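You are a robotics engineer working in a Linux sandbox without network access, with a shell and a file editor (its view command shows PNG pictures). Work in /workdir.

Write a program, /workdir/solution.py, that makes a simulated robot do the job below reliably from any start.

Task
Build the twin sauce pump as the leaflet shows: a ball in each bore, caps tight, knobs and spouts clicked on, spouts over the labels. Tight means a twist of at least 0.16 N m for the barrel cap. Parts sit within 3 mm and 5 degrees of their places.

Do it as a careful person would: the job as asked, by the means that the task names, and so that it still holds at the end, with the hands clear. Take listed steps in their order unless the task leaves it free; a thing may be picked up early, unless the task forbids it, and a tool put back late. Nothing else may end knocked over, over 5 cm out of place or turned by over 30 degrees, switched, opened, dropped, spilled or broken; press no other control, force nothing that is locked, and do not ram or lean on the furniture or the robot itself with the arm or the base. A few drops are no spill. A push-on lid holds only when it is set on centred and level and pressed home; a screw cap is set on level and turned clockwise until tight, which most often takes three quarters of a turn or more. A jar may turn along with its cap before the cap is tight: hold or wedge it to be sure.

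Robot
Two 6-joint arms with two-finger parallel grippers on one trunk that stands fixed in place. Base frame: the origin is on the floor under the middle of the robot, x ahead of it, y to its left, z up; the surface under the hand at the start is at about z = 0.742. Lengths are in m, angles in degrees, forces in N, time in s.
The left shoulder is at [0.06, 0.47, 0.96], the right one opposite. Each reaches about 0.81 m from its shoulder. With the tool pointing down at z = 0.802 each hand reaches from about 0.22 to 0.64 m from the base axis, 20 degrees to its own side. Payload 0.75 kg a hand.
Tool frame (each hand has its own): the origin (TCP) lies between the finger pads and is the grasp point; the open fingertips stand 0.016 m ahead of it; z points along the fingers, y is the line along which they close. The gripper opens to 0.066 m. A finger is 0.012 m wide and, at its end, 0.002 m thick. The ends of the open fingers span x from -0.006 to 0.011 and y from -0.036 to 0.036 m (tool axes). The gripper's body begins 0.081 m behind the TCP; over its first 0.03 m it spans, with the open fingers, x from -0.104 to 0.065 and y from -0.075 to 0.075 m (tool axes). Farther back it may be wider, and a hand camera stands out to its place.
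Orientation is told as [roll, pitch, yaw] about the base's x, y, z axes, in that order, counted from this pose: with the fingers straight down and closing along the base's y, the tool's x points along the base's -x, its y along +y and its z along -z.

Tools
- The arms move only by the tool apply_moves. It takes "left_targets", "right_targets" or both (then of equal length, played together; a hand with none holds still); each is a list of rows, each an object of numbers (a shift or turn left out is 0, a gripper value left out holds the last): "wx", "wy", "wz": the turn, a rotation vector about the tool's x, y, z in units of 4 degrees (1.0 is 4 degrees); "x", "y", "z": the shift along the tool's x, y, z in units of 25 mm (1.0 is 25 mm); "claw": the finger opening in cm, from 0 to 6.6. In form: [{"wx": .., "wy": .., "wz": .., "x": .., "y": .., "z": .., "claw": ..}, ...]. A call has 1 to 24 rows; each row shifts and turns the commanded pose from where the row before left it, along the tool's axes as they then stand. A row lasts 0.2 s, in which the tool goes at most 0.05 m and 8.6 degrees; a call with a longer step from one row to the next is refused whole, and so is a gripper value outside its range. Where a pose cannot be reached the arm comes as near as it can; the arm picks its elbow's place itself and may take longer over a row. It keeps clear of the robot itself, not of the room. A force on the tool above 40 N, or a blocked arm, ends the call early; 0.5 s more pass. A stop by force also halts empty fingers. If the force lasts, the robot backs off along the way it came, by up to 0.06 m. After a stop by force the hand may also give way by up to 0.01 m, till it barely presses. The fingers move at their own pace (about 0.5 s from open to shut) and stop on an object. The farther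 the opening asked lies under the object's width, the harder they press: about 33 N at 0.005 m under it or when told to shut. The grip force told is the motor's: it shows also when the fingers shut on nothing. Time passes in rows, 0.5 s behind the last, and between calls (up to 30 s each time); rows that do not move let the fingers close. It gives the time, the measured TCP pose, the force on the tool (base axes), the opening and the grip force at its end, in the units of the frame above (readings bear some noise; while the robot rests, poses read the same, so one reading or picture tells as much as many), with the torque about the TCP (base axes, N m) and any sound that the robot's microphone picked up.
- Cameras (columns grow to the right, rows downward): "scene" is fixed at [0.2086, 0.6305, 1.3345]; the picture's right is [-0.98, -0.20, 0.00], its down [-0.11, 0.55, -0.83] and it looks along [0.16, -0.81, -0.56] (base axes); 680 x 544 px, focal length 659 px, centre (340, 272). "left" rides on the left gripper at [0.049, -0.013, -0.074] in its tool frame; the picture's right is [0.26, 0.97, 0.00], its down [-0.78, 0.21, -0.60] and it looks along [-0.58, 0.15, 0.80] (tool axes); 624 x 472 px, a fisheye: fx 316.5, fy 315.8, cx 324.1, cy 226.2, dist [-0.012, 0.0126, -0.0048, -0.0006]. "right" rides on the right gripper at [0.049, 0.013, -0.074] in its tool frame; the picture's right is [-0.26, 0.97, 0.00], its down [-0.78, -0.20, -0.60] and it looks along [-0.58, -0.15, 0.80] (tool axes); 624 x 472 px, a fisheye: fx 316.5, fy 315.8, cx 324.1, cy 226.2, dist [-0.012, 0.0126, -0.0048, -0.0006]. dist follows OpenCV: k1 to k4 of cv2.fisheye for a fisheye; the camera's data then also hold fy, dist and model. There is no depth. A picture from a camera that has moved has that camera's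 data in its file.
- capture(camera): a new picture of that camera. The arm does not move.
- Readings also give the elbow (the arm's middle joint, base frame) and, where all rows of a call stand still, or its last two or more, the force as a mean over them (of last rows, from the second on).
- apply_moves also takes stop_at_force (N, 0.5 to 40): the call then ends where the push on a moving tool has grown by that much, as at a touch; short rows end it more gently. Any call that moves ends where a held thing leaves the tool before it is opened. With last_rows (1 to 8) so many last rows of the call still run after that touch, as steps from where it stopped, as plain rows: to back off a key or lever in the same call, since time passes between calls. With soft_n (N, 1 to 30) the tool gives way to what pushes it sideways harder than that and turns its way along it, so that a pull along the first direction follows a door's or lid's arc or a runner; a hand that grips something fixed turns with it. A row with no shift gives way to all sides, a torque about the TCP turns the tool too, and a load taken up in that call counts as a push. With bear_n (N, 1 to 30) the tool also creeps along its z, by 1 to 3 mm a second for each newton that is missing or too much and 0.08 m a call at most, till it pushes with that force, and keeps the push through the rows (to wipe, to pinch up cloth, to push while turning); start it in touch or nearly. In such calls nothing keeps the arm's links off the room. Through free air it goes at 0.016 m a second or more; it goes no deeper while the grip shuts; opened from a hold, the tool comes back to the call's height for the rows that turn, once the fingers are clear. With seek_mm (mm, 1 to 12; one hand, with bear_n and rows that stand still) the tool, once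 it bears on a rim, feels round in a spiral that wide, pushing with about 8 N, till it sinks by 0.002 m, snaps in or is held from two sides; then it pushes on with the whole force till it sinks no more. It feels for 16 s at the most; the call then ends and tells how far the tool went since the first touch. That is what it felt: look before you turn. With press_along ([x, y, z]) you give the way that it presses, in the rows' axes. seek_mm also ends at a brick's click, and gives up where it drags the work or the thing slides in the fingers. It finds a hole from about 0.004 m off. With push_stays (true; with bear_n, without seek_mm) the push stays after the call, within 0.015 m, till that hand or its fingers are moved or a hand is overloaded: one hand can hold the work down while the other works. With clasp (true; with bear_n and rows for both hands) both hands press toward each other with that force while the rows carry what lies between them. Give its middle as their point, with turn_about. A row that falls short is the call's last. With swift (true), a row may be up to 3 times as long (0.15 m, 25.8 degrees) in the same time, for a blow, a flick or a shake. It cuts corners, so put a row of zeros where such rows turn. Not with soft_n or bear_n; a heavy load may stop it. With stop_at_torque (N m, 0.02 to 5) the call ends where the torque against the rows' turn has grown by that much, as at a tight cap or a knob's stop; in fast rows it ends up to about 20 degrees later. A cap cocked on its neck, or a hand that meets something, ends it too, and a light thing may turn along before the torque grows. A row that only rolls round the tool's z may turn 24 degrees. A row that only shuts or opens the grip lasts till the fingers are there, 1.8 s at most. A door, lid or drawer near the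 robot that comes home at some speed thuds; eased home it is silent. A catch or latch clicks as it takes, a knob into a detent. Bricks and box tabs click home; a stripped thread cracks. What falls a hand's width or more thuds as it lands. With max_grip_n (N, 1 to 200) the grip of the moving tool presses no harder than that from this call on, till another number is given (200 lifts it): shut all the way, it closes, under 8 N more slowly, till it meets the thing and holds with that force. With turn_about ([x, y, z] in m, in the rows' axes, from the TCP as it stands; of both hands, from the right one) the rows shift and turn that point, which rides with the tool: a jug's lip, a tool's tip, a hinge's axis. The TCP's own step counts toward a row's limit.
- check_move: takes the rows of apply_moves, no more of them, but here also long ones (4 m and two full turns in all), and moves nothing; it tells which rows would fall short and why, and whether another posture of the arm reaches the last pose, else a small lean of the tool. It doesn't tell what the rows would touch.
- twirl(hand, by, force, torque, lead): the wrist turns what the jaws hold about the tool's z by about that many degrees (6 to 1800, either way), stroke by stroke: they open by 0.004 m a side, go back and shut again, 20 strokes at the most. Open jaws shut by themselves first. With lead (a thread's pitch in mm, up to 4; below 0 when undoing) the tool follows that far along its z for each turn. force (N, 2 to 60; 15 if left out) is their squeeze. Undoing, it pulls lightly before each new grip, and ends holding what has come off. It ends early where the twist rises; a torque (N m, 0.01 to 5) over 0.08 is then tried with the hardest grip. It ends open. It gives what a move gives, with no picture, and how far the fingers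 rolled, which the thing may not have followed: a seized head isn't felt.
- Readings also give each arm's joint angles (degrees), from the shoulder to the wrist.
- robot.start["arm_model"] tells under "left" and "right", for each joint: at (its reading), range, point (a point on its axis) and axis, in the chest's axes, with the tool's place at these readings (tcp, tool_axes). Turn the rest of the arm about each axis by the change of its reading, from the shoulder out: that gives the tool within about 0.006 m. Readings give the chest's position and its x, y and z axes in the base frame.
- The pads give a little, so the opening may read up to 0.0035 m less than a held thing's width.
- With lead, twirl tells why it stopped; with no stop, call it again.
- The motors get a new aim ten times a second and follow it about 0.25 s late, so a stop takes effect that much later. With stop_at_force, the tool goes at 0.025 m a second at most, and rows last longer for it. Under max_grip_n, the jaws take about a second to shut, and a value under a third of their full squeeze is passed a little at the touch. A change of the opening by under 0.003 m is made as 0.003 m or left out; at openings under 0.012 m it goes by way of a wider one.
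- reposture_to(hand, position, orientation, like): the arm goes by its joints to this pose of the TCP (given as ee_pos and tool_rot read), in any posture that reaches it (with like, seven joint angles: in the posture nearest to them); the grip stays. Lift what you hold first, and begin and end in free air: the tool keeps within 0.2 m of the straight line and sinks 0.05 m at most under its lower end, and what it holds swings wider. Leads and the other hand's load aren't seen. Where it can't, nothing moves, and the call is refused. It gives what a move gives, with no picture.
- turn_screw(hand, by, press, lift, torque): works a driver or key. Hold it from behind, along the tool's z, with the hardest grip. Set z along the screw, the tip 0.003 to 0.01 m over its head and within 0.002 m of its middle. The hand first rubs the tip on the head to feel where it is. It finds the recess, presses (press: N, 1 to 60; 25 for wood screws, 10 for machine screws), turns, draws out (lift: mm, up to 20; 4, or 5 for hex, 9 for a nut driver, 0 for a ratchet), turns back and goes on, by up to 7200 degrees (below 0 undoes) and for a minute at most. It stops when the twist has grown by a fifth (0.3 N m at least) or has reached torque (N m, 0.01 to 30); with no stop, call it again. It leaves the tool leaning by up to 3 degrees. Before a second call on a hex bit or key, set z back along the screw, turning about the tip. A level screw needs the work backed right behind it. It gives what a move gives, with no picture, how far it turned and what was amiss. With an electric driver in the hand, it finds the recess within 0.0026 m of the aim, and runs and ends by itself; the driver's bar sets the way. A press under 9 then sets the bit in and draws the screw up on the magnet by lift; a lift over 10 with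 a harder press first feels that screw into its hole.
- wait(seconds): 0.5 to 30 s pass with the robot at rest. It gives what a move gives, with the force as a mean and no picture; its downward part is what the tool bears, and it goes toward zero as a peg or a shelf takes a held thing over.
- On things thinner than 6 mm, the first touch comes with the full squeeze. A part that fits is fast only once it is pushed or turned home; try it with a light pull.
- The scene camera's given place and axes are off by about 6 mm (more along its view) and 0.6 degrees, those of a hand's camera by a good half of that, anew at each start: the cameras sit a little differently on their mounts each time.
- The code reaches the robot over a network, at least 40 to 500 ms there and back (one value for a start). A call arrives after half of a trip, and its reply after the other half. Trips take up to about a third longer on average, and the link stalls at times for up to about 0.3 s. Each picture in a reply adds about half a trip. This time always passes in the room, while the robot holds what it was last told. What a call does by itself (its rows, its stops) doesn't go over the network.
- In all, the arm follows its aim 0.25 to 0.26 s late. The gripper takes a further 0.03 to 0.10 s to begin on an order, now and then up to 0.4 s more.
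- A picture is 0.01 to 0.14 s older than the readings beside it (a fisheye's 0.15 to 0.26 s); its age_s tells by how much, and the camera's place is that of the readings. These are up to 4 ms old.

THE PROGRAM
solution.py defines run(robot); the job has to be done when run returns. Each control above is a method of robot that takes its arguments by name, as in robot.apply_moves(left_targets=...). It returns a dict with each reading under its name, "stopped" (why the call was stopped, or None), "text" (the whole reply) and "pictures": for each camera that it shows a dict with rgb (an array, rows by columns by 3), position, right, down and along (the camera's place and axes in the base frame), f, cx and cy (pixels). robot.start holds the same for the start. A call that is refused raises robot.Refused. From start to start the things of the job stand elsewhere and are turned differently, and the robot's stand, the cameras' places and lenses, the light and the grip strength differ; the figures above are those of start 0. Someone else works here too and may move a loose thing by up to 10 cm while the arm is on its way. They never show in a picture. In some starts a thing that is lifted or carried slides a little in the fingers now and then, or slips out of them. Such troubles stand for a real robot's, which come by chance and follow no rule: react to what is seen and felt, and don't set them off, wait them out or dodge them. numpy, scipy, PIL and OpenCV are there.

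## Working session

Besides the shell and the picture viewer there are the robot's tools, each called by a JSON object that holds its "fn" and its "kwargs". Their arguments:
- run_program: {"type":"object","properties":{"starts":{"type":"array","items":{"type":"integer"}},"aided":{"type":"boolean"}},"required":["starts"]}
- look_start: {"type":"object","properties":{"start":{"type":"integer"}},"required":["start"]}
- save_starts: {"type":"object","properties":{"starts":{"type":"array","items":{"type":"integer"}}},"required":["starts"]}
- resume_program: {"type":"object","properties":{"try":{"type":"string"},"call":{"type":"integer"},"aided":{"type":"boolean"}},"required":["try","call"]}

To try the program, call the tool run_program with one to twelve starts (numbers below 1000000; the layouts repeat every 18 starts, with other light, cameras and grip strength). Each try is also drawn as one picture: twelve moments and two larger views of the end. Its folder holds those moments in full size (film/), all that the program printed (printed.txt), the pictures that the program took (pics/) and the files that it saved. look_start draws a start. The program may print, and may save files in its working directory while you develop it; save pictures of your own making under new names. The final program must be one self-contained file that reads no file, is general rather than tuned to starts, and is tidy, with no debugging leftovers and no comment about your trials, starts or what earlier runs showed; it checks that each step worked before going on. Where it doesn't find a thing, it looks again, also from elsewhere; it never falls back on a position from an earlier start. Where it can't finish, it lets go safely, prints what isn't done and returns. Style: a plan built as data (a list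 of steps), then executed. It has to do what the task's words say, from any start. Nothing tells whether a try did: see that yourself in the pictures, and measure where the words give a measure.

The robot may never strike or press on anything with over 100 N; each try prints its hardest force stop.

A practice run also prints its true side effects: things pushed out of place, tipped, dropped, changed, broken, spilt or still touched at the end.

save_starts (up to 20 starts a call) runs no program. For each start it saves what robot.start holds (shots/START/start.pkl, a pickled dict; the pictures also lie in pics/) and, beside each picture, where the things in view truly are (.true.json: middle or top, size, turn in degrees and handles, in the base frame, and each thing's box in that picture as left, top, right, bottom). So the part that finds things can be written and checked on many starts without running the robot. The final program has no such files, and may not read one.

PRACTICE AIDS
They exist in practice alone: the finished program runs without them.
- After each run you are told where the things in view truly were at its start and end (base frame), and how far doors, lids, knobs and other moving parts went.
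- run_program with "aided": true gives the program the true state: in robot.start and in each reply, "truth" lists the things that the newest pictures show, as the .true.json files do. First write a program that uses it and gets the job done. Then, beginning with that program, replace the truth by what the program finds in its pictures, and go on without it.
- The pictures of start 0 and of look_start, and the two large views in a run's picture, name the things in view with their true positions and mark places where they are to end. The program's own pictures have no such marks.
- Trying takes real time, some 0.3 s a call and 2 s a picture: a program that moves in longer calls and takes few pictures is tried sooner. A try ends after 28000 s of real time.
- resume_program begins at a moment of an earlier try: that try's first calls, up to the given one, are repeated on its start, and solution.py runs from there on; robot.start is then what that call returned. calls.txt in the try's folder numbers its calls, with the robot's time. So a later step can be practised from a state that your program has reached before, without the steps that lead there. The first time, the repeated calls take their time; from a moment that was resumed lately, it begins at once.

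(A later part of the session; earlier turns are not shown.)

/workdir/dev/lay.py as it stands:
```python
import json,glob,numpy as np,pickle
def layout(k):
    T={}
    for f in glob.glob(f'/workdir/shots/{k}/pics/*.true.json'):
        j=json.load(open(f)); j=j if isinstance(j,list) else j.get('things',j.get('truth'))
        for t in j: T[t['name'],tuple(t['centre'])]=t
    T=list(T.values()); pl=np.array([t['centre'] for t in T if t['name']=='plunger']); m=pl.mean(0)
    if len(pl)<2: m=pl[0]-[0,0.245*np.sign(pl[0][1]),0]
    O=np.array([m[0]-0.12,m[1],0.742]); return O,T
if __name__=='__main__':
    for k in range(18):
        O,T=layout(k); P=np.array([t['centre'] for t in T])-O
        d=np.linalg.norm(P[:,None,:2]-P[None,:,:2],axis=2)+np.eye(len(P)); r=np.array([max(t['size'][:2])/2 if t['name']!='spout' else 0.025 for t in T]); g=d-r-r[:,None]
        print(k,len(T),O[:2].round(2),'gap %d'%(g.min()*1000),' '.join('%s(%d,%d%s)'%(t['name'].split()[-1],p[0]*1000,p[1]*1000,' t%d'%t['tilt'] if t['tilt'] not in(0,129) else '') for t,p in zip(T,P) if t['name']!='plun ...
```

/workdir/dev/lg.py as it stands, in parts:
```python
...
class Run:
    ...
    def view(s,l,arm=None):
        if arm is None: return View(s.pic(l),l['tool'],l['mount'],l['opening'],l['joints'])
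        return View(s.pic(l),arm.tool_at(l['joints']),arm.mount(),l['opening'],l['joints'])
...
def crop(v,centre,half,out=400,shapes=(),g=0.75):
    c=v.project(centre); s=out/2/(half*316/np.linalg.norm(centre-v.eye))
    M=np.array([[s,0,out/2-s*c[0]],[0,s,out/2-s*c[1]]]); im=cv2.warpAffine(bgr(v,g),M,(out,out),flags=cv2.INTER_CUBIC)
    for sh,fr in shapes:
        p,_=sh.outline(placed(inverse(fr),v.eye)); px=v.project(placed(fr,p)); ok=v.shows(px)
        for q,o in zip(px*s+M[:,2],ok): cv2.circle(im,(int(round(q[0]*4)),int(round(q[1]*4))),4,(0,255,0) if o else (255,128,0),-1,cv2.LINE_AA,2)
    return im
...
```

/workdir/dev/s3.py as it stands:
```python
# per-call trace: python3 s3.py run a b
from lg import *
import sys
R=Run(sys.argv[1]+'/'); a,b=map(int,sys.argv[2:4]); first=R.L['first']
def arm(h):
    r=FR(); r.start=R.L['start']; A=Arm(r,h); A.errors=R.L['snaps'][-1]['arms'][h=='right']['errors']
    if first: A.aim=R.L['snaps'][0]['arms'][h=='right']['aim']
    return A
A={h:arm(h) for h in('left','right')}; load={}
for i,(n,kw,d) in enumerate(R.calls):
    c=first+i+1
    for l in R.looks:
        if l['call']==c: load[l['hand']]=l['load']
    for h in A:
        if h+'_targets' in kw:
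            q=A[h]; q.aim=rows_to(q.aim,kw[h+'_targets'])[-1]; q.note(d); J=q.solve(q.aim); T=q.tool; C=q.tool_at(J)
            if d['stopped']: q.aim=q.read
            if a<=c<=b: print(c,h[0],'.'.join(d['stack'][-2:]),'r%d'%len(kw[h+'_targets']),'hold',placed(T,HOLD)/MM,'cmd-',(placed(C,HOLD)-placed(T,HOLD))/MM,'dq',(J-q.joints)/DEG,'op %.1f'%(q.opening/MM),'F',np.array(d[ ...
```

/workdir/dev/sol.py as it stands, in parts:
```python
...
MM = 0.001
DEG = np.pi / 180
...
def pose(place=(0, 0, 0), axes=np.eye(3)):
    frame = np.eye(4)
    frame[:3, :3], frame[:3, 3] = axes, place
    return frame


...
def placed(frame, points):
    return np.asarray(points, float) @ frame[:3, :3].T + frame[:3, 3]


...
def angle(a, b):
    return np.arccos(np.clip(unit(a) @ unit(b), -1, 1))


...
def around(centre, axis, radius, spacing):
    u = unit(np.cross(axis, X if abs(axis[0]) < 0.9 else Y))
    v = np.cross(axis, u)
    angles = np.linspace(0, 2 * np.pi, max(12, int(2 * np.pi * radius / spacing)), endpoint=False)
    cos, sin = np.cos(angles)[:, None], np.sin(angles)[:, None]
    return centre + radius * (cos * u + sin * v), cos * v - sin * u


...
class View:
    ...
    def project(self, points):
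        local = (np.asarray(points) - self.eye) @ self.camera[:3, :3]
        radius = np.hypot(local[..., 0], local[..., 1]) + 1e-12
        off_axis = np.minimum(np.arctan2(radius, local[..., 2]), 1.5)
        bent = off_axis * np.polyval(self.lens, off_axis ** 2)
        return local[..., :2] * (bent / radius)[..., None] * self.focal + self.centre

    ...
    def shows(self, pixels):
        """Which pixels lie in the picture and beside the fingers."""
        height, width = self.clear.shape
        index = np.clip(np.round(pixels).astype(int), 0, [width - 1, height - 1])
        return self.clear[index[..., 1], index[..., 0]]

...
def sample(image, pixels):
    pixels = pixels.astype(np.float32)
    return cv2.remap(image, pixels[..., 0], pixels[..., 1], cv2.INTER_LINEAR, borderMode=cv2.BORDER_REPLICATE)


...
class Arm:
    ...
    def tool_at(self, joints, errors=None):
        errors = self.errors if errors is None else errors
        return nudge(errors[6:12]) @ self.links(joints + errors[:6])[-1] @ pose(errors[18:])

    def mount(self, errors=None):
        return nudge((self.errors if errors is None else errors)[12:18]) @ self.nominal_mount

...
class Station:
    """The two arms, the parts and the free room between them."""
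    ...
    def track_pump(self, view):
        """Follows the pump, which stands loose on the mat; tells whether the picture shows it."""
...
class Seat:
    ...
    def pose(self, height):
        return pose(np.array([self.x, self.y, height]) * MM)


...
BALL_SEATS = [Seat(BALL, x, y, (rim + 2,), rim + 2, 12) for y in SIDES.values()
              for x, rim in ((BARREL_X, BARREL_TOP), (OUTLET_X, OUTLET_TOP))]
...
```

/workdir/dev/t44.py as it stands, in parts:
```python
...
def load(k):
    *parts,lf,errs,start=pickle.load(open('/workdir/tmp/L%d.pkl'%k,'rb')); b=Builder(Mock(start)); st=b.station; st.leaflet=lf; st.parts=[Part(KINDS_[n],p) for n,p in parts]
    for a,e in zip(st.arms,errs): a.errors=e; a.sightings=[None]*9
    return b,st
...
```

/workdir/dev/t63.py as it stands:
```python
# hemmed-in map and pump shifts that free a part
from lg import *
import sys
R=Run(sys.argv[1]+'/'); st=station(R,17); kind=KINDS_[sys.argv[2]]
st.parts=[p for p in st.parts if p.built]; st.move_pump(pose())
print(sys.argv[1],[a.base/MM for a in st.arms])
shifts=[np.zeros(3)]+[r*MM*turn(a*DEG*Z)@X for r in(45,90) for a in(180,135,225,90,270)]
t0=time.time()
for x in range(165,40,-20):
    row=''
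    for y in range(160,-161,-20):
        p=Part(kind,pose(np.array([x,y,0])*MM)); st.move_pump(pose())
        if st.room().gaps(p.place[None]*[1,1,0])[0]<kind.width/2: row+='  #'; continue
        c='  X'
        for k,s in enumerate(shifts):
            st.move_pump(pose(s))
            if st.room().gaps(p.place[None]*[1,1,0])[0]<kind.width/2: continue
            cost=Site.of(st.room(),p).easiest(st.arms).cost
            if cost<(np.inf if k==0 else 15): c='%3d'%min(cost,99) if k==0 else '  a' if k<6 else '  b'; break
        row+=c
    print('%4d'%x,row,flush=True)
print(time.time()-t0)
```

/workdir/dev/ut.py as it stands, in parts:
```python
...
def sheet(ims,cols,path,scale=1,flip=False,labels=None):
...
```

```bash
cd /workdir/dev && (timeout 550 python3 t63.py 032_start5 'red collar' > ../tmp/m1.txt 2>&1 & timeout 550 python3 t63.py 032_start7 'knob' > ../tmp/m2.txt 2>&1; wait); cat ../tmp/m1.txt ../tmp/m2.txt; python3 s3.py 032_start5 596 612; cat ../runs/032_start5/printed.txt | cut -c1-200
```

```text
032_start5 [array([-430.5,  415. ,  216. ]), array([-440.9, -527.2,  218.3])]
 165   2  3  2  2  3  3  6  6  X  X  X  X  X  X  X 25 19
 145   #  #  #  3  3  4 26 22  a  X  X  X  X  X  #  #  #
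 125   #  #  #  5  3  5 40 43  a 40  b  X  X 28  #  #  #
 105   #  #  #  3  2  5 46  a  a  a  a  a  7 16  #  #  #
  85   0  1  3  2  3  7 49  a  a  a  a  a  8  7 17  7  2
  65   0  0  0  #  #  #  #  #  #  #  #  #  #  #  1  1  0
  45   0  0  0  #  #  #  #  #  #  #  #  #  #  #  1  0  0
35.234737396240234
032_start7 [array([-393.4,  561.3,  216.1]), array([-397. , -380. ,  218.2])]
 165   5  6  4  X  b  8  6  3  3  2  1  1  1  1  0  0  0
 145   #  #  #  5  7 26  4  3  2  1  1  1  0  0  #  #  #
 125   #  #  #  6  5 22  5  6  2  3  1  0  0  1  #  #  #
 105   #  #  #  5  5  a 14  4  7  4  4  2  0  0  #  #  #
  85   #  #  #  4  5  a 34  8 10 39 11  3  1  0  #  #  #
  65   0  0  1  #  #  #  #  #  #  #  #  #  #  #  0  0  0
  45   0  0  1  #  #  #  #  #  #  #  #  #  #  #  0  0  0
14.788571119308472
596 l stroke.swivel r5 hold [31.9 56.8 81.3] cmd- [ -1.4  10.1 -17.5] dq [ 0.8  1.2  0.9 -0.3 -0.2  1.8] op 43.7 F [-10   6  14]   
597 l stroke.swivel r5 hold [32.  57.2 80.7] cmd- [  2.1  10.7 -17.5] dq [ 1.   1.3  0.8  0.1 -0.8  1.3] op 43.7 F [-15   8  16]   
598 l stroke.swivel r5 hold [32.3 56.9 80.6] cmd- [  5.5  11.3 -18.4] dq [ 1.1  1.2  1.1  0.1 -1.8  1.2] op 43.7 F [-18  10  18]   
599 l stroke.swivel r4 hold [33.  56.8 80.4] cmd- [  7.4  10.9 -18.6] dq [ 1.2  1.5  0.6  0.3 -1.7  2.4] op 43.7 F [-24  15  21]   
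600 l tighten.bear r5 hold [35.8 56.3 80.6] cmd- [ 5.8 -5.1  9.1] dq [ 0.3 -0.7  0.1 -1.6 -1.6  0.1] op 43.7 F [-10   8   0]   
601 l tighten.jaws r4 hold [38.6 53.  83.9] cmd- [ 3.  -1.7  5.8] dq [ 0.2 -0.8  0.7 -0.8 -1.2  0.5] op 61.6 F [-7  6 -1]   
602 l screw_on.tighten r22 hold [ 37.7  49.3 102.3] cmd- [-0.4 -1.   0.2] dq [ 0.1 -0.3  0.5 -0.6 -0.7  0.3] op 61.6 F [-10  10   1]   
604 l grasp.jaws r4 hold [ 37.8  49.2 102.3] cmd- [-0.5 -0.9  0.2] dq [ 0.1 -0.3  0.6 -0.6 -0.7  0.3] op 57.8 F [-8  9  1]   
605 l grasp.approach r2 hold [ 40.7  51.5 102.6] cmd- [ 0.6 -0.3 -0.3] dq [ 0.3 -0.2  0.3 -0.8 -0.5  0.3] op 57.8 F [-11  11   1]   
606 l approach.lower r2 hold [39.9 51.4 97.2] cmd- [-0.2  1.5 -2. ] dq [ 0.3 -0.5  1.3 -0.5 -1.2 -0.1] op 57.6 F [-11  12   2]   
607 l grasp.lower r3 hold [39.7 51.2 96.7] cmd- [ -2.5   5.7 -10.9] dq [ 0.5  0.3  1.3 -0.7 -0.6 -0.1] op 57.6 F [ 8 -9 12]   
608 l grasp.lower r2 hold [37.8 54.8 96.8] cmd- [ 2.8 -1.9 15. ] dq [ 0.3 -1.7  0.3 -0.7 -0.5 -0.1] op 57.8 F [-1  0 -5]   
609 l let_go.jaws r4 hold [38.6 54.  99.6] cmd- [ 2.  -1.1 12.2] dq [ 0.2 -1.6  0.8 -0.3 -0.9 -0.1] op 65.7 F [-2  4 -4]   
610 l let_go.rise r12 hold [ 38.1  53.  183.4] cmd- [ 0.1 -0.1 15.6] dq [ 0.2 -2.   0.9 -0.5 -0.7 -0.1] op 65.7 F [ 4 -5 -3]   
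611 l peer.go r13 hold [-32.9  39.5 201. ] cmd- [-1.6 -0.1 12.4] dq [ 0.2 -1.9  1.1 -0.9 -0.8  0.6] op 65.7 F [ 6 -6 -2]   
Trouble with 'screw on the red cap at x = 25, y = 50 mm': the fingers do not get down beside the red cap
   at step 10 call 608 shot 78 ('screw_on', 'tighten', 'grasp', 'lower')
   HEARD 1046 snap, thud ['click_on', 'press', 'bear']
Trouble with 'click on the knob at x = 25, y = -50 mm': the yellow collar is not seen on its rod
   at step 17 call 1068 shot 120 ('click_on', 'insert', 'hover', 'measure')
Trouble with 'click on the knob at x = 25, y = -50 mm': the yellow collar is not seen in its place
   at step 17 call 1091 shot 125 ('click_on', 'insert', 'set_on', 'check', 'confirm', 'peer')
Trouble with 'click on the knob at x = 25, y = -50 mm': no hand gets at the yellow collar
   at step 17 call 1107 shot 131 ('click_on', 'insert', 'set_on', 'insert', 'fetch', 'carry_out', 'take', 'seek', 'peer')
Trouble with 'click on the knob at x = 25, y = -50 mm': no hand gets at the yellow collar
   at step 17 call 1110 shot 132 ('recover', 'review_pump', 'peer')
Trouble with 'click on the knob at x = 25, y = -50 mm': no hand gets at the yellow collar
   at step 17 call 1113 shot 133 ('recover', 'review_pump', 'peer')
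Trouble with 'click on the knob at x = 25, y = -50 mm': no hand gets at the yellow collar
   at step 17 call 1116 shot 134 ('recover', 'review_pump', 'peer')
Not done: click on the knob at x = 25, y = -50 mm; look again at the spout at x = -21, y = 50 mm; look again at the spout at x = -21, y = -50 mm
calls 1120 pics 135 t 2070 cpu 110 real 2504
```

```bash
cd /workdir/dev && python3 s3.py 030_start17 602 622; python3 s3.py 032_start6 603 613; python3 s3.py 032_start7 652 663; cat ../runs/032_start[67]/printed.txt | cut -c1-200
```

```text
602 l tighten.jaws r4 hold [27.  54.1 78.7] cmd- [ 1.  -2.5  6.1] dq [-0.2 -0.5 -0.2  0.2 -0.1  0.1] op 61.6 F [ 3 -2 -1]   
603 l screw_on.tighten r20 hold [22.3 46.8 98.6] cmd- [0.6 0.2 0.4] dq [-0.1  0.2 -0.4  0.6  0.4 -0.3] op 61.6 F [-10  13   0]   
605 l grasp.jaws r4 hold [23.2 47.9 98.8] cmd- [-0.3 -0.9  0.2] dq [-0.1  0.2 -0.3  0.2  0.2 -0.3] op 57.6 F [-10  12   1]   
606 l grasp.approach r2 hold [23.2 47.8 98.8] cmd- [-0.3 -0.8  0.2] dq [-0.1  0.1 -0.3  0.2  0.2 -0.3] op 57.6 F [-9 11  1]   
607 l approach.lower r2 hold [22.7 48.  96.3] cmd- [-1.3  0.7 -3. ] dq [-0.1  0.3 -0.   0.2  0.3 -0.1] op 57.6 F [-2  6  1]   
608 l grasp.lower r3 hold [21.7 48.6 87.5] cmd- [-0.7  1.1 -3.3] dq [-0.1  0.3  0.1  0.3  0.1 -0.2] op 57.6 F [ 1 -1  4]   
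609 l grasp.lower r2 hold [20.9 49.1 81.6] cmd- [ 0.3  1.1 -2.6] dq [-0.1  0.5 -0.3  0.5  0.4 -0.2] op 57.6 F [-2  2  3]   
610 l shut.jaws r4 hold [21.5 49.1 81.7] cmd- [-0.3  1.1 -2.7] dq [-0.   0.2  0.1  0.3  0.  -0. ] op 44.3 F [-10  13   3]   
611 l stroke.bear r5 hold [21.  49.5 81.2] cmd- [-14.3   2.8 -24.7] dq [-0.6  1.8  1.  -1.1  0.6 -0.6] op 44.3 F [ 3 -3 18]   
612 l tighten.stroke r5 hold [17.2 50.2 79.7] cmd- [-6.9  0.4 -9. ] dq [-0.4  0.5  0.6 -0.4  0.1  1.3] op 43.9 F [ 8 -9  9]   
613 l tighten.stroke r4 hold [ 9.1 53.3 72.3] cmd- [ 1.7 -2.  -2.6] dq [-0.   0.3 -0.   0.1 -0.9  0.2] op 31.9 F [-3  2 12]   
614 l tighten.stroke r5 hold [11.3 54.1 65.3] cmd- [ 0.1 -2.2 -2.4] dq [ 0.4 -0.   0.6 -2.  -1.5  7.8] op 0.0 F [ 0 -1 -2]  stopped in row 4 (left hand): the held thing left the tool;  
615 l recover.jaws r4 hold [12.  56.2 66.3] cmd- [-0.7 -2.2 -1. ] dq [-0.2 -0.   0.3 -0.  -0.8 -0.1] op 12.0 F [-7  7 -1]   
616 l recover.rise r17 hold [ 11.5  53.9 180.2] cmd- [-0.3 -1.8 14.6] dq [-0.1 -1.5  0.1 -0.1 -0.2 -0.1] op 12.0 F [ 3 -3 -4]   
617 l recover.rise r2 hold [ 11.9  53.4 187. ] cmd- [-0.8 -1.1 14.4] dq [-0.1 -1.7  0.5 -0.2 -0.4  0.1] op 12.0 F [ 3 -2 -5]   
618 l tighten.jaws r4 hold [ 12.   53.  187.4] cmd- [-0.9 -0.8 14. ] dq [-0.  -1.6  0.4 -0.2 -0.2  0. ] op 62.1 F [ 6 -6  2]   
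619 l tighten.go r10 hold [ 22.4  48.4 164.8] cmd- [-1.1 -0.  -4.4] dq [-0.1  0.   0.8  0.2 -0.6 -0.4] op 62.1 F [-8 11  0]   
621 l grasp.jaws r4 hold [ 22.5  48.3 164.6] cmd- [-1.2  0.  -4.3] dq [-0.2 -0.2  1.2  0.3 -0.9 -0.5] op 58.1 F [-12  14  -3]   
622 l grasp.approach r2 hold [ 22.2  48.6 161.6] cmd- [-1.2  0.3 -0.4] dq [-0.2 -0.6  1.2  0.3 -0.8 -0.5] op 58.1 F [ 7 -8  3]   
603 l take.rise r8 hold [103.5 -32.2  57.6] cmd- [ 4.5 -1.  17.5] dq [ 0.1 -1.6  0.2  0.1 -0.3 -0.1] op 44.5 F [ 5 -3 -5]   
604 l take.rise r2 hold [103.3 -31.7  60.5] cmd- [ 4.7 -1.3 19.1] dq [ 0.1 -1.7  0.   0.2 -0.1 -0.4] op 44.5 F [11 -8 -6]   
605 l hover.go r15 hold [ 22.7 -44.6 176.8] cmd- [1.8 0.6 5.1] dq [ 0.1 -0.5  0.   0.1 -0.2 -0. ] op 44.5 F [ 6 -7  0]   
607 l slide_on.approach r2 hold [ 23.6 -46.3 180.8] cmd- [ 3.6 -0.3 11. ] dq [ 0.3 -0.8 -0.3 -0.5 -0.3  0.4] op 44.5 F [-1  2 -4]   
608 l approach.lower r2 hold [ 22.9 -46.5 176.3] cmd- [2.4 1.1 4.8] dq [ 0.3 -0.3 -0.2 -0.1  0.1  0. ] op 44.5 F [ 8 -8  1]   
609 l approach.lower r2 hold [ 23.6 -47.3 176.5] cmd- [2.1 1.1 0.1] dq [ 0.2 -0.   0.2 -0.2 -0.4  0. ] op 44.5 F [ 5 -5  2]   
610 l approach.lower r2 hold [ 24.8 -48.2 176.2] cmd- [ 0.7  1.8 -4.6] dq [ 0.2  0.3  0.4 -0.2 -0.3 -0. ] op 44.5 F [ 2 -1  3]   
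611 l approach.lower r3 hold [ 24.9 -48.2 182.2] cmd- [ 3.   0.2 18.6] dq [ 0.2 -1.6 -0.1 -0.  -0.2  0.2] op 44.5 F [ 2 -2 -7]   
612 l hover.go r24 hold [-117.4   -0.9  224.1] cmd- [ 0.6 -0.4 -0.9] dq [ 0.1  0.3 -0.4 -0.1  0.2  0.1] op 44.5 F [-5 14 -3]   
613 l hover.go r9 hold [-117.2   -2.    48. ] cmd- [-0.3  1.6 -4.6] dq [ 0.1  0.5  0.  -0.3 -0.1 -0.1] op 44.5 F [ 0 -2  2]   
652 r take.jaws r4 hold [ 18.3  51.5 171.3] cmd- [-0.6  0.8 18.9] dq [-0.1 -2.2  0.7  0.6 -0.4 -0. ] op 65.8 F [-1 -1  0]   
653 r take.go r23 hold [ 233.3 -293.6   54.2] cmd- [-3.3 -0.6 -5.7] dq [ 0.2 -0.   1.2 -1.  -0.8  1. ] op 65.8 F [2 0 4]   
655 r grasp.jaws r4 hold [ 232.8 -293.7   53.2] cmd- [-2.8 -0.5 -4.7] dq [ 0.2 -0.1  1.  -1.  -0.7  1. ] op 57.9 F [3 1 4]   
656 r grasp.approach r2 hold [ 233.6 -294.4   51.2] cmd- [1.  0.7 0. ] dq [ 0.2 -0.1  0.3 -0.9 -0.7  0.7] op 57.9 F [-11  -2   3]   
657 r approach.lower r3 hold [ 233.9 -294.1   39.9] cmd- [-2.  -0.2 -2.2] dq [ 0.1 -0.1  0.7 -0.6 -0.3  0.5] op 57.9 F [-4 -1  2]   
658 r approach.lower r3 hold [ 231.5 -292.4   26.9] cmd- [ 1.4 -1.6  1.5] dq [-0.  -0.4  0.9 -0.7 -1.4  0.2] op 57.9 F [-15  -2   4]   
659 r approach.lower r2 hold [ 235.6 -292.2   27.5] cmd- [-0.  -2.5 -0.7] dq [-0.1 -0.2  0.8 -0.9 -0.9  0.6] op 57.9 F [-6  0  4]   
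660 r approach.lower r2 hold [ 237.2 -291.9   27. ] cmd- [-1.8 -2.9 -3.8] dq [-0.1 -0.   0.8 -0.7 -0.7  0.3] op 57.9 F [-2  0  4]   
661 r approach.lower r2 hold [ 237.4 -291.7   30.1] cmd- [ 2.7 -2.1 16.2] dq [-0.1 -1.8  0.6 -0.5 -0.   0.1] op 57.9 F [20  2 -7]   
662 r let_go.jaws r4 hold [ 237.3 -291.7   30.3] cmd- [ 2.8 -2.1 16. ] dq [-0.2 -1.8  0.6 -0.4 -0.1  0.1] op 65.8 F [5 1 0]   
663 r let_go.rise r4 hold [ 235.6 -291.6   48.3] cmd- [ 6.6 -1.8 23.2] dq [-0.2 -2.2  0.3 -0.1 -0.6 -0.3] op 65.8 F [ 0  0 -8]   
Trouble with 'screw on the yellow cap at x = 25, y = -50 mm': something is in the left hand's way
   at step 11 call 611 shot 77 ('screw_on', 'insert', 'slide_on', 'approach', 'lower')
The pump is built.
calls 1034 pics 120 t 1820 cpu 104 real 2248
Trouble with 'screw on the yellow cap at x = 25, y = -50 mm': something is in the right hand's way
   at step 11 call 661 shot 84 ('screw_on', 'insert', 'fetch', 'carry_out', 'take', 'grasp', 'approach', 'lower')
The pump is built.
calls 1051 pics 131 t 1772 cpu 119 real 2106
```

```bash
cd /workdir/dev && cat ../runs/032_start16/printed.txt | cut -c1-220; cat ../src/d_z_search.py; cat t60.py; cat v3.py
```

```text
Trouble with 'put in the ball at x = -21, y = 50 mm': the ball is not seen in its place
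   at step 2 call 133 shot 42 ('set_on', 'check', 'seek', 'peer')
Trouble with 'put in the ball at x = 25, y = -50 mm': a ball is not to be found
   at step 3 call 197 shot 61 ('set_on', 'insert', 'fetch', 'carry_out', 'take', 'seek', 'peer')
Trouble with 'put in the ball at x = -21, y = -50 mm': no hand gets at the ball
   at step 4 call 240 shot 69 ('set_on', 'insert', 'fetch', 'seek', 'peer')
Trouble with 'put in the ball at x = -21, y = -50 mm': no hand gets at the ball
   at step 4 call 243 shot 70 ('recover', 'review_pump', 'peer')
Trouble with 'put in the ball at x = -21, y = -50 mm': no hand gets at the ball
   at step 4 call 246 shot 71 ('recover', 'review_pump', 'peer')
Trouble with 'put in the ball at x = -21, y = -50 mm': no hand gets at the ball
   at step 4 call 249 shot 72 ('recover', 'review_pump', 'peer')
Trouble with 'put in the ball at x = -21, y = -50 mm': no hand gets at the ball
   at step 4 call 252 shot 73 ('recover', 'review_pump', 'peer')
Trouble with 'put in the ball at x = -21, y = -50 mm': no hand gets at the ball
   at step 4 call 255 shot 74 ('recover', 'review_pump', 'peer')
Not done: put in the ball at x = -21, y = -50 mm; click on the spout at x = -21, y = 50 mm; click on the spout at x = -21, y = -50 mm; bring forward the parts behind the pump; put in the plunger at x = 25, y = 50 mm; put
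calls 259 pics 75 t 507 cpu 89 real 586


# ---------------------------------------------------------------------------------------------
# Searching the table
# ---------------------------------------------------------------------------------------------

CELL = 2 * MM
GRID = np.stack(np.meshgrid(np.arange(-0.24, 0.33, CELL), np.arange(-0.35, 0.35, CELL), [0], indexing="ij"), -1)[:, :, 0]


def worth(view, points):
    """How well a view shows these points: the closer and steeper, the better."""
    distance = np.linalg.norm(view.eye - points, axis=-1)
    return view.shows(view.project(points)) * (view.eye[2] - points[..., 2]) ** 2 / distance ** 3


def best_views(views, place, span, count):
    """The views that show all of a thing best."""
    points = place + span * np.array([X, -X, Y, -Y, 0 * Z])
    merits = [worth(view, points).min() * ~PUMP.hides(points, view.eye, 0).any() for view in views]
    return [views[k] for k in np.argsort(merits)[::-1][:count] if merits[k] > 0] or views[-1:]


def plan_view(views, look, height):
    """A map of the table that tells how much the views agree on a look at this height."""
    points = GRID + height * Z
    weights = [worth(view, points) for view in views]
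    total = sum(weight * view.has(look, view.project(points)) for view, weight in zip(views, weights))
    return (total / (sum(weights) + 1e-9)).astype(np.float32)


def likely_places(kind, views, free, count):
    """The places within the free cells where something of the kind's look and size stands out."""
    evidence = plan_view(views, kind.look, min(0.7 * kind.height, 17 * MM))
    evidence -= np.maximum(np.median(evidence, 0, keepdims=True), np.median(evidence, 1, keepdims=True))
    evidence = np.maximum(evidence, 0) * free
    radius = int(kind.width / 2 / CELL) + 1
    distance = np.hypot(*np.mgrid[-radius - 4:radius + 5, -radius - 4:radius + 5])
    inner, outer = distance < radius, (distance > radius + 1) & (distance < radius + 4.5)
    merit = blurred(cv2.filter2D(evidence, -1, inner / inner.sum() - outer / outer.sum()), 1) * free
    peaks = (merit == cv2.dilate(merit, np.uint8(distance < radius + 3))) & (merit > 0.02)
    return GRID[peaks][np.argsort(-merit[peaks])[:count]]


def likeness(kind, frame, shifts, view):
    """How much the picture looks like the part at the pose, for each of the shifts; nan where it is hidden."""
    eye = placed(inverse(frame), view.eye)
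    middle = placed(frame, kind.shape.middle)
    offsets = (view.project(middle + shifts) - view.project(middle))[:, None]
    on, beside = (view.project(placed(frame, points)) + offsets for points in kind.shape.patches(eye))
    seen = view.shows(on)
    inside = (view.has(kind.look, on) * seen).sum(1) / (seen.sum(1) + 1e-9)
    if kind is KNOB:        # its flat top may mirror the lamp
        inside = np.minimum(2 * inside, 1)
    open_beside = view.shows(beside)
    outside = (view.has(kind.look, beside) * open_beside).sum(1) / (open_beside.sum(1) + 1e-9)
    if kind.look == "shiny":
        merit = inside - outside
    else:
        points, tangents = kind.shape.outline(eye)
        pixels = view.project(placed(frame, points))
        u, v = unit(view.project(placed(frame, points + 1e-4 * tangents)) - pixels).T
        edges = (sample(view.grain, pixels + offsets) * np.c_[v ** 2 - u ** 2, -2 * u * v]).sum(2).mean(1) / 1000
        merit = np.sqrt(np.maximum(edges, 0) * np.maximum(inside - 0.6 * outside, 0))
    return np.where(seen.mean(1) > 0.7, merit, np.nan)


def locate(kind, guesses, views, reach, spacing, count=1):
    """The poses that look most like the part, within a level reach of the guesses, with their likeness."""
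    ticks = np.arange(-round(reach / spacing), round(reach / spacing) + 1) * spacing
    shifts = np.stack(np.meshgrid(ticks, ticks, [0]), -1).reshape(-1, 3)
    found = []
    for guess in guesses:
        merits = np.array([likeness(kind, guess, shifts, view) for view in views])
        merit = np.nansum(merits, 0) / np.maximum(np.isfinite(merits).sum(0), 0.7 * len(views))
        peaks = np.flatnonzero(merit == cv2.dilate(merit.reshape(len(ticks), -1), np.ones((5, 5))).ravel())
        found += [(merit[k], pose(shifts[k]) @ guess) for k in peaks[np.argsort(-merit[peaks])[:count]]]
    return sorted(found, key=lambda entry: -entry[0])[:count]


def ball_in_bore(view, seat, rim_height, wide):
    """Whether a picture from above shows a ball, which is far darker than the bottom of an empty bore."""
    def brightness(height, radii):
        centre = np.r_[seat[:2, 3], height]
        points = np.vstack([around(centre, Z, radius * MM, 0.7 * MM)[0] for radius in radii])
        return np.median(sample(view.smooth, view.project(points)[None]).mean(2))

    ratio = brightness(seat[2, 3] + BALL.width / 2, np.arange(0.8, 5, 0.8)) / brightness(rim_height, [15 if wide else 10.2])
    return bool(ratio < (0.34 if wide else 0.48))


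def find_leaflet(views):
    """The least and the greatest y of the leaflet, by the step in brightness along its foot."""
    ys = np.arange(-0.33, 0.33, CELL)
    rows = [np.stack([np.full_like(ys, x), ys, np.full_like(ys, z)], 1)
            for x, z in ((LEAFLET_FOOT + 7 * MM, 6 * MM), (LEAFLET_FOOT + 10 * MM, 11 * MM))]
    points = np.stack(rows)
    weights = [worth(view, points) for view in views]
    total = sum(weight * sample(view.smooth, view.project(points)).mean(2) for view, weight in zip(views, weights))
    grey = (total / (sum(weights) + 1e-9)).mean(0)
    rise = np.convolve(grey, [1] * 6 + [-1] * 6, "same")
    span = round(LEAFLET_WIDTH / CELL)
    first = 6 + np.argmax((rise[:-span] - rise[span:])[6:-6])
    return ys[first] - CELL / 2, ys[first + span] - CELL / 2
from lg import *
RUNS=('030_start0','030_start2','030_start3','030_start5','030_start6','030_start7','030_start10','030_start11','030_start17')
for n in RUNS:
    R=Run(n+'/'); o=[]
    for l in R.looks:
        if l['stack'][0] in(1,2,3,4) and l['tag']=='peer':
            s=BALL_SEATS[l['stack'][0]-1]; v=R.view(l); st=Station.__new__(Station); st.pump=l['pump']; st.parts=[]; st.track_pump(v)
            c=placed(st.pump@s.pose(s.home),[0,0,0.007]); a=angle(v.eye-c,Z)/DEG
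            if a>9: continue
            disc=np.vstack([around(c,Z,r*MM,0.7*MM)[0] for r in(0.8,1.6,2.4,3.2,4,4.8)]); rim=around(placed(st.pump@s.pose(s.entries[0]-2.5),[0,0,0]),Z,(15 if s.x>0 else 10.2)*MM,MM)[0]
            g=v.smooth.mean(2); d=sample(g,v.project(disc)[None])[0]; r=np.median(sample(g,v.project(rim)[None]))
            o.append('%s%s a%.0f q25 %.2f med %.2f sh %.2f'%('E' if 'empty' in l['stack'] else 'B','b' if s.x>0 else 'o',a,np.quantile(d,.25)/r,np.median(d)/r,sample(v.looks['shiny'],v.project(disc)[None]).mean()))
    print(n,' | '.join(o))
for n in RUNS:
    R=Run(n+'/'); o=[]
    for l in R.looks:
        k=l['stack'][0]
        if k in(14,15,16,17) and l['tag']=='hover' and l['stack'][-3]=='insert':
            s=SEATS[k-4]; v=R.view(l); st=Station.__new__(Station); st.pump=l['pump']; st.parts=[Part(KINDS_[a],p.copy(),built=q) for a,p,q in l['parts']]
            st.parts[l['held']].pose=l['tool']@l['load']; st.track_pump(v)
            part=min([p for p in st.parts if p.built and p.kind is s.kind],key=lambda p:abs(p.pose[1,3]-s.y*MM)); g=st.pump@s.pose(s.home)
            f=fit_shape(s.kind.shape,g,[v],spread_of((1,1,2),(1,1,4)),(8,6,4,3,2,2),st.others(part))
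            o.append('%s m%.2f n%d z%.0f like %.2f'%(s.kind.name,f.match,f.count,f.pose[2,3]/MM,likeness(s.kind,g,np.zeros((1,3)),v)[0]))
    print(n,' | '.join(o))
# crops of looks with the best fit: python3 v3.py out-size half run:shot[:name] ...
from lg import *
import sys
ims=[];lab=[];size=int(sys.argv[1]); half=float(sys.argv[2])*MM; RR={}
for a in sys.argv[3:]:
    n,s,*o=a.split(':'); R=RR.setdefault(n,None) or Run(n+'/'); RR[n]=R; l=[l for l in R.looks if l['shot']==int(s)][0]; v=R.view(l)
    F=[f for f in R.L['fits'] if f['shot']==l['shot'] and f['name']!='pump']
    if F:
        f=max(F,key=lambda f:f['match']); sh=[q for k,q in KINDS_.items() if k.split()[-1]==f['name']][0].shape
        c=placed(f['pose'],sh.middle if len(o)<2 else float(o[1])*MM*Z); ims.append(crop(v,c,half,size,[(sh,f['pose'])] if not o or o[0]!='0' else []))
    else: ims.append(crop(v,np.array([float(x) for x in o])*MM if o else placed(l['tool'],HOLD),half,size))
    lab.append(a[4:])
ut.sheet(ims,max(1,min(len(ims),1800//size)),'/workdir/tmp/a.png',labels=lab)
```

```bash
cd /workdir/dev && cat > t64.py <<'E'
# all ball checks
from lg import *
import sys,os
ims=[];lab=[];D=[]
for n in sorted(os.listdir('../runs')):
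    if n[:3] not in sys.argv[1:] or not os.path.exists('../runs/%s/log.pkl'%n): continue
    R=Run(n+'/'); o=[]
    for l in R.looks:
        if l['stack'][0] in(1,2,3,4) and l['tag']=='peer_down':
            s=BALL_SEATS[l['stack'][0]-1]; v=R.view(l); st=Station.__new__(Station); st.pump=l['pump']; st.parts=[]; st.track_pump(v)
            out=[]
            for q in (s,):
                seat=st.pump@q.pose(q.home)
                def br(h,radii):
                    pts=np.vstack([around(np.r_[seat[:2,3],h],Z,r*MM,0.7*MM)[0] for r in radii]); return np.median(sample(v.smooth,v.project(pts)[None]).mean(2))
                a,b=br(seat[2,3]+7*MM,np.arange(.8,5,.8)),br(q.entries[0]*MM-2.5*MM,[15 if q.x>0 else 10.2])
                o.append('%s %.2f (%.0f/%.0f)'%('b' if q.x>0 else 'o',a/b,a,b))
                if q.x<0: ims.append(crop(v,placed(seat,7*MM*Z),22*MM,150)); lab.append(n[9:]+' %.2f'%(a/b))
    print(n,' | '.join(o))
ut.sheet(ims,10,'/workdir/tmp/a.png',labels=lab)
E
python3 t64.py 031 032
```

```text
031_start13 b 0.26 (0/1) | o 0.36 (0/1) | b 0.23 (0/1) | o 0.42 (0/1)
031_start14 b 0.27 (0/1) | o 0.37 (0/1) | b 0.27 (0/1) | o 0.34 (0/1)
031_start4 b 0.34 (0/1) | o 0.43 (0/1) | b 0.27 (0/1) | o 0.37 (0/1)
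032_start1 b 0.27 (0/1) | o 0.45 (0/1) | b 0.14 (0/1) | o 0.37 (0/1)
032_start12 b 0.29 (0/1) | o 0.42 (0/1) | b 0.28 (0/1) | o 0.37 (0/1)
032_start15 b 0.30 (0/1) | o 0.42 (0/1) | b 0.28 (0/1) | o 0.51 (0/1) | o 0.46 (0/1)
032_start16 b 0.36 (0/1) | b 0.34 (0/1) | o 0.53 (1/1) | o 0.52 (0/1) | o 0.40 (0/1) | b 0.24 (0/1)
032_start17 b 0.24 (0/1) | o 0.38 (0/1) | b 0.24 (0/1) | o 0.38 (0/1)
032_start5 b 0.28 (0/1) | o 0.41 (0/1) | b 0.20 (0/1) | o 0.36 (0/1)
032_start6 b 0.29 (0/1) | o 0.46 (0/1) | b 0.21 (0/1) | o 0.36 (0/1)
032_start7 b 0.22 (0/1) | o 0.34 (0/1) | b 0.25 (0/1) | o 0.37 (0/1)
032_start8 b 0.29 (0/1) | o 0.44 (0/1) | b 0.28 (0/1) | o 0.43 (0/1)
032_start9 b 0.27 (0/1) | o 0.37 (0/1) | b 0.28 (0/1) | o 0.41 (0/1)
```

View /workdir/tmp/a.png

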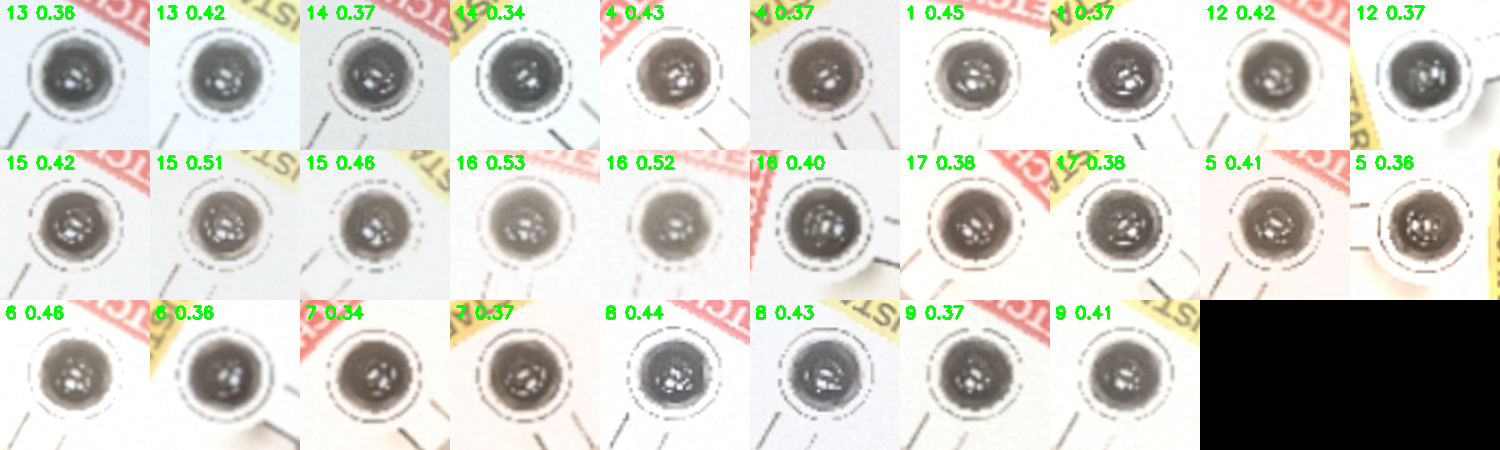

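```bash
cd /workdir/dev && cat > t65.py <<'E'
# every steep view into a bore, with the truth
from lg import *
import sys,os
D=[]
for n in sorted(os.listdir('../runs')):
    if n[:3] not in('027','028','029','030','031','032') or not os.path.exists('../runs/%s/log.pkl'%n): continue
    R=Run(n+'/')
    if R.L['first']: continue
    for l in R.looks:
        k=l['stack'][0]
        if not isinstance(k,int) or k>4 or 'pump' not in l: continue
        arm=R.arm(l['hand']) if k==0 else None
        tool=arm.tool_at(l['joints']) if arm else l['tool']; eye=(tool@(arm.mount() if arm else l['mount']))[:3,3]
        for j,s in enumerate(BALL_SEATS):
            c=placed(l['pump']@s.pose(s.home),7*MM*Z); a=angle(eye-c,Z)/DEG
            if a>(7 if s.x>0 else 9) or eye[2]>0.3: continue
            v=R.view(l,arm); st=Station.__new__(Station); st.pump=l['pump']; st.parts=[]; st.track_pump(v)
            c=placed(st.pump@s.pose(s.home),7*MM*Z)
            if not v.shows(v.project(c[None]))[0]: continue
            full=j<k-1 or (j==k-1 and l['tag'] in('peer_down','peer','confirm','check') and 'empty' not in l['stack'])
            D.append((n,l['shot'],l['tag'],j,full,a,eye[2],st.pump.copy(),crop(v,c,22*MM,120,g=1)))
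pickle.dump(D,open('../tmp/bores.pkl','wb'))
print(len(D),sum(not d[4] for d in D))
E=[d for d in D if not d[4]][:45]; B=[d for d in D if d[4] and d[3]%2==0][-30:]
ut.sheet([d[-1] for d in E+B],15,'/workdir/tmp/a.png',labels=['%s%s %s a%.0f'%('B' if d[4] else 'E','bo'[d[3]%2],d[0][1:3]+'_'+d[0][9:],d[5]) for d in E+B])
E
python3 t65.py
```

```text
Traceback (most recent call last):
  File "/workdir/dev/t65.py", line 10, in <module>
    k=l['stack'][0]
      ~^^^^^^^^^
KeyError: 'stack'
```

View /workdir/tmp/a.png

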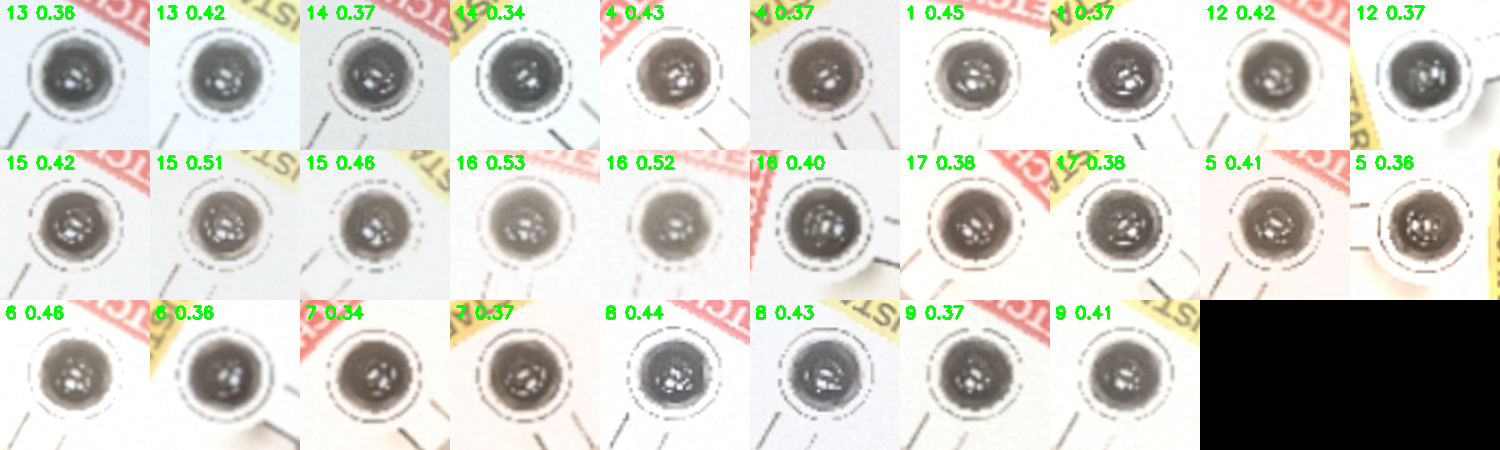

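```bash
cd /workdir/dev && sed -i "s/k=l\['stack'\]\[0\]$/k=l.get('stack',[None])[0]/" t65.py && python3 t65.py
```

```text
97 33
```

View /workdir/tmp/a.png

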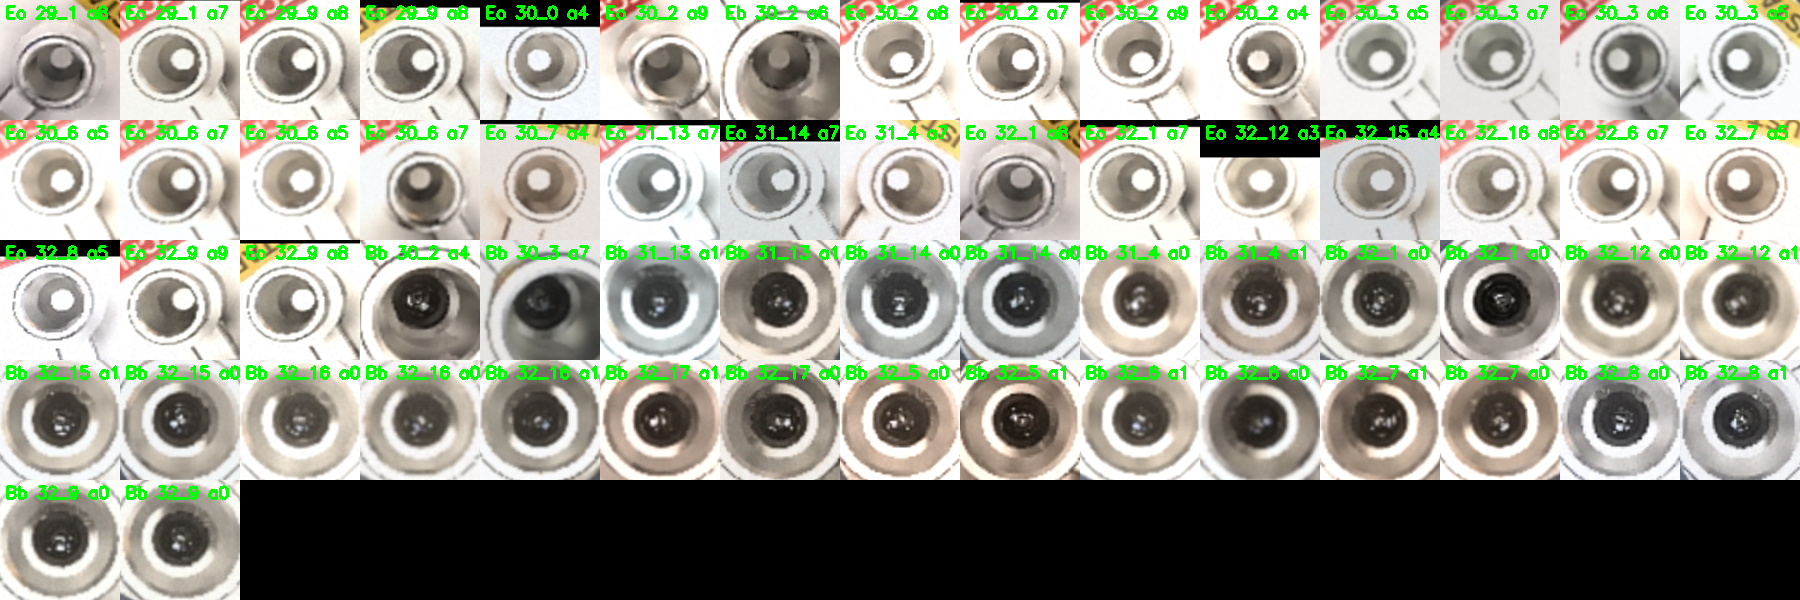

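```bash
cd /workdir/dev && cat > t66.py <<'E'
from lg import *
D=pickle.load(open('../tmp/bores.pkl','rb')); RR={}; out={}
for n,shot,tag,j,full,a,h,pump,_ in D:
    R=RR.get(n) or RR.setdefault(n,Run(n+'/')); l=[l for l in R.looks if l['shot']==shot][0]; s=BALL_SEATS[j]
    v=R.view(l,R.arm(l['hand']) if l['stack'][0]==0 else None); seat=pump@s.pose(0)
    def br(hh,radii):
        pts=np.vstack([around(placed(seat,hh*MM*Z),Z,r*MM,0.7*MM)[0] for r in radii]); return sample(v.smooth,v.project(pts)[None]).mean(2).ravel()
    d=br(5,np.arange(.8,3.5,.8)); rim=np.median(br(s.entries[0]-2.5,[15 if s.x>0 else 10.2])); wall=np.median(br(12,[6,7]))
    out.setdefault((full,j%2),[]).append((np.quantile(d,.25)/rim,np.quantile(d,.25)/wall,np.median(d)/wall,np.quantile(d,.1)/rim))
np.set_printoptions(precision=2,linewidth=250)
for k,x in out.items():
    print('full' if k[0] else 'empty','bo'[k[1]]); x=np.array(x)
    for c in range(4): print('  ',np.sort(x[:,c]))
E
python3 t66.py
```

```text
empty o
   [0.48 0.77 0.79 0.89 0.91 0.93 0.97 0.98 0.99 0.99 0.99 0.99 0.99 0.99 1.   1.   1.   1.   1.   1.01 1.01 1.01 1.01 1.01 1.01 1.01 1.01 1.01 1.02 1.02 1.02 1.02]
   [1.22 1.57 1.66 1.68 1.69 1.72 1.74 1.75 1.77 1.77 1.85 1.86 1.87 1.87 1.89 1.89 1.91 1.91 1.92 1.94 1.95 1.97 2.   2.   2.02 2.02 2.04 2.08 2.11 2.16 2.26 2.32]
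   [1.24 1.62 1.68 1.71 1.71 1.77 1.79 1.8  1.8  1.83 1.89 1.89 1.9  1.91 1.91 1.94 1.96 1.98 1.99 2.   2.05 2.05 2.06 2.06 2.07 2.09 2.14 2.14 2.22 2.27 2.33 2.41]
   [0.47 0.67 0.74 0.82 0.83 0.84 0.85 0.85 0.85 0.86 0.88 0.88 0.88 0.88 0.89 0.9  0.9  0.91 0.92 0.93 0.93 0.93 0.93 0.93 0.93 0.96 0.96 0.96 0.97 0.97 0.99 0.99]
full o
   [0.22 0.26 0.26 0.27 0.29 0.3  0.34 0.35 0.35 0.35 0.36 0.37 0.37 0.38 0.38 0.38 0.39 0.39 0.39 0.39 0.4  0.41 0.41 0.42 0.42 0.43 0.43 0.44 0.45 0.45 0.45 0.46 0.48 0.52 0.52]
   [0.67 0.86 1.11 1.14 1.15 1.15 1.16 1.18 1.18 1.19 1.2  1.23 1.23 1.23 1.24 1.24 1.25 1.25 1.27 1.27 1.27 1.28 1.3  1.32 1.32 1.32 1.33 1.33 1.34 1.34 1.34 1.35 1.37 1.38 1.55]
   [0.78 1.02 1.21 1.26 1.28 1.29 1.34 1.35 1.36 1.38 1.39 1.42 1.42 1.42 1.44 1.44 1.46 1.46 1.47 1.47 1.48 1.5  1.5  1.52 1.52 1.52 1.53 1.56 1.58 1.59 1.59 1.59 1.6  1.67 1.84]
   [0.21 0.24 0.24 0.25 0.27 0.29 0.31 0.32 0.32 0.32 0.33 0.33 0.34 0.34 0.34 0.34 0.35 0.35 0.36 0.36 0.37 0.37 0.38 0.38 0.39 0.39 0.39 0.39 0.4  0.41 0.42 0.43 0.46 0.48 0.5 ]
empty b
   [0.53]
   [1.57]
   [1.58]
   [0.53]
full b
   [0.19 0.19 0.22 0.22 0.23 0.23 0.24 0.24 0.25 0.26 0.26 0.26 0.27 0.28 0.29 0.29 0.29 0.29 0.29 0.29 0.29 0.29 0.3  0.3  0.3  0.31 0.32 0.35 0.37]
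   [1.2  1.2  1.23 1.26 1.26 1.27 1.27 1.27 1.29 1.29 1.3  1.3  1.31 1.31 1.33 1.34 1.34 1.35 1.35 1.37 1.38 1.38 1.38 1.39 1.41 1.41 1.45 1.59 2.06]
   [1.38 1.39 1.51 1.51 1.57 1.57 1.58 1.59 1.62 1.63 1.64 1.64 1.67 1.68 1.68 1.69 1.72 1.75 1.75 1.77 1.8  1.8  1.81 1.81 1.84 1.86 1.92 2.17 2.69]
   [0.15 0.16 0.17 0.19 0.2  0.2  0.21 0.21 0.22 0.23 0.23 0.24 0.24 0.25 0.25 0.25 0.25 0.26 0.27 0.27 0.27 0.28 0.28 0.28 0.28 0.28 0.28 0.32 0.34]
```

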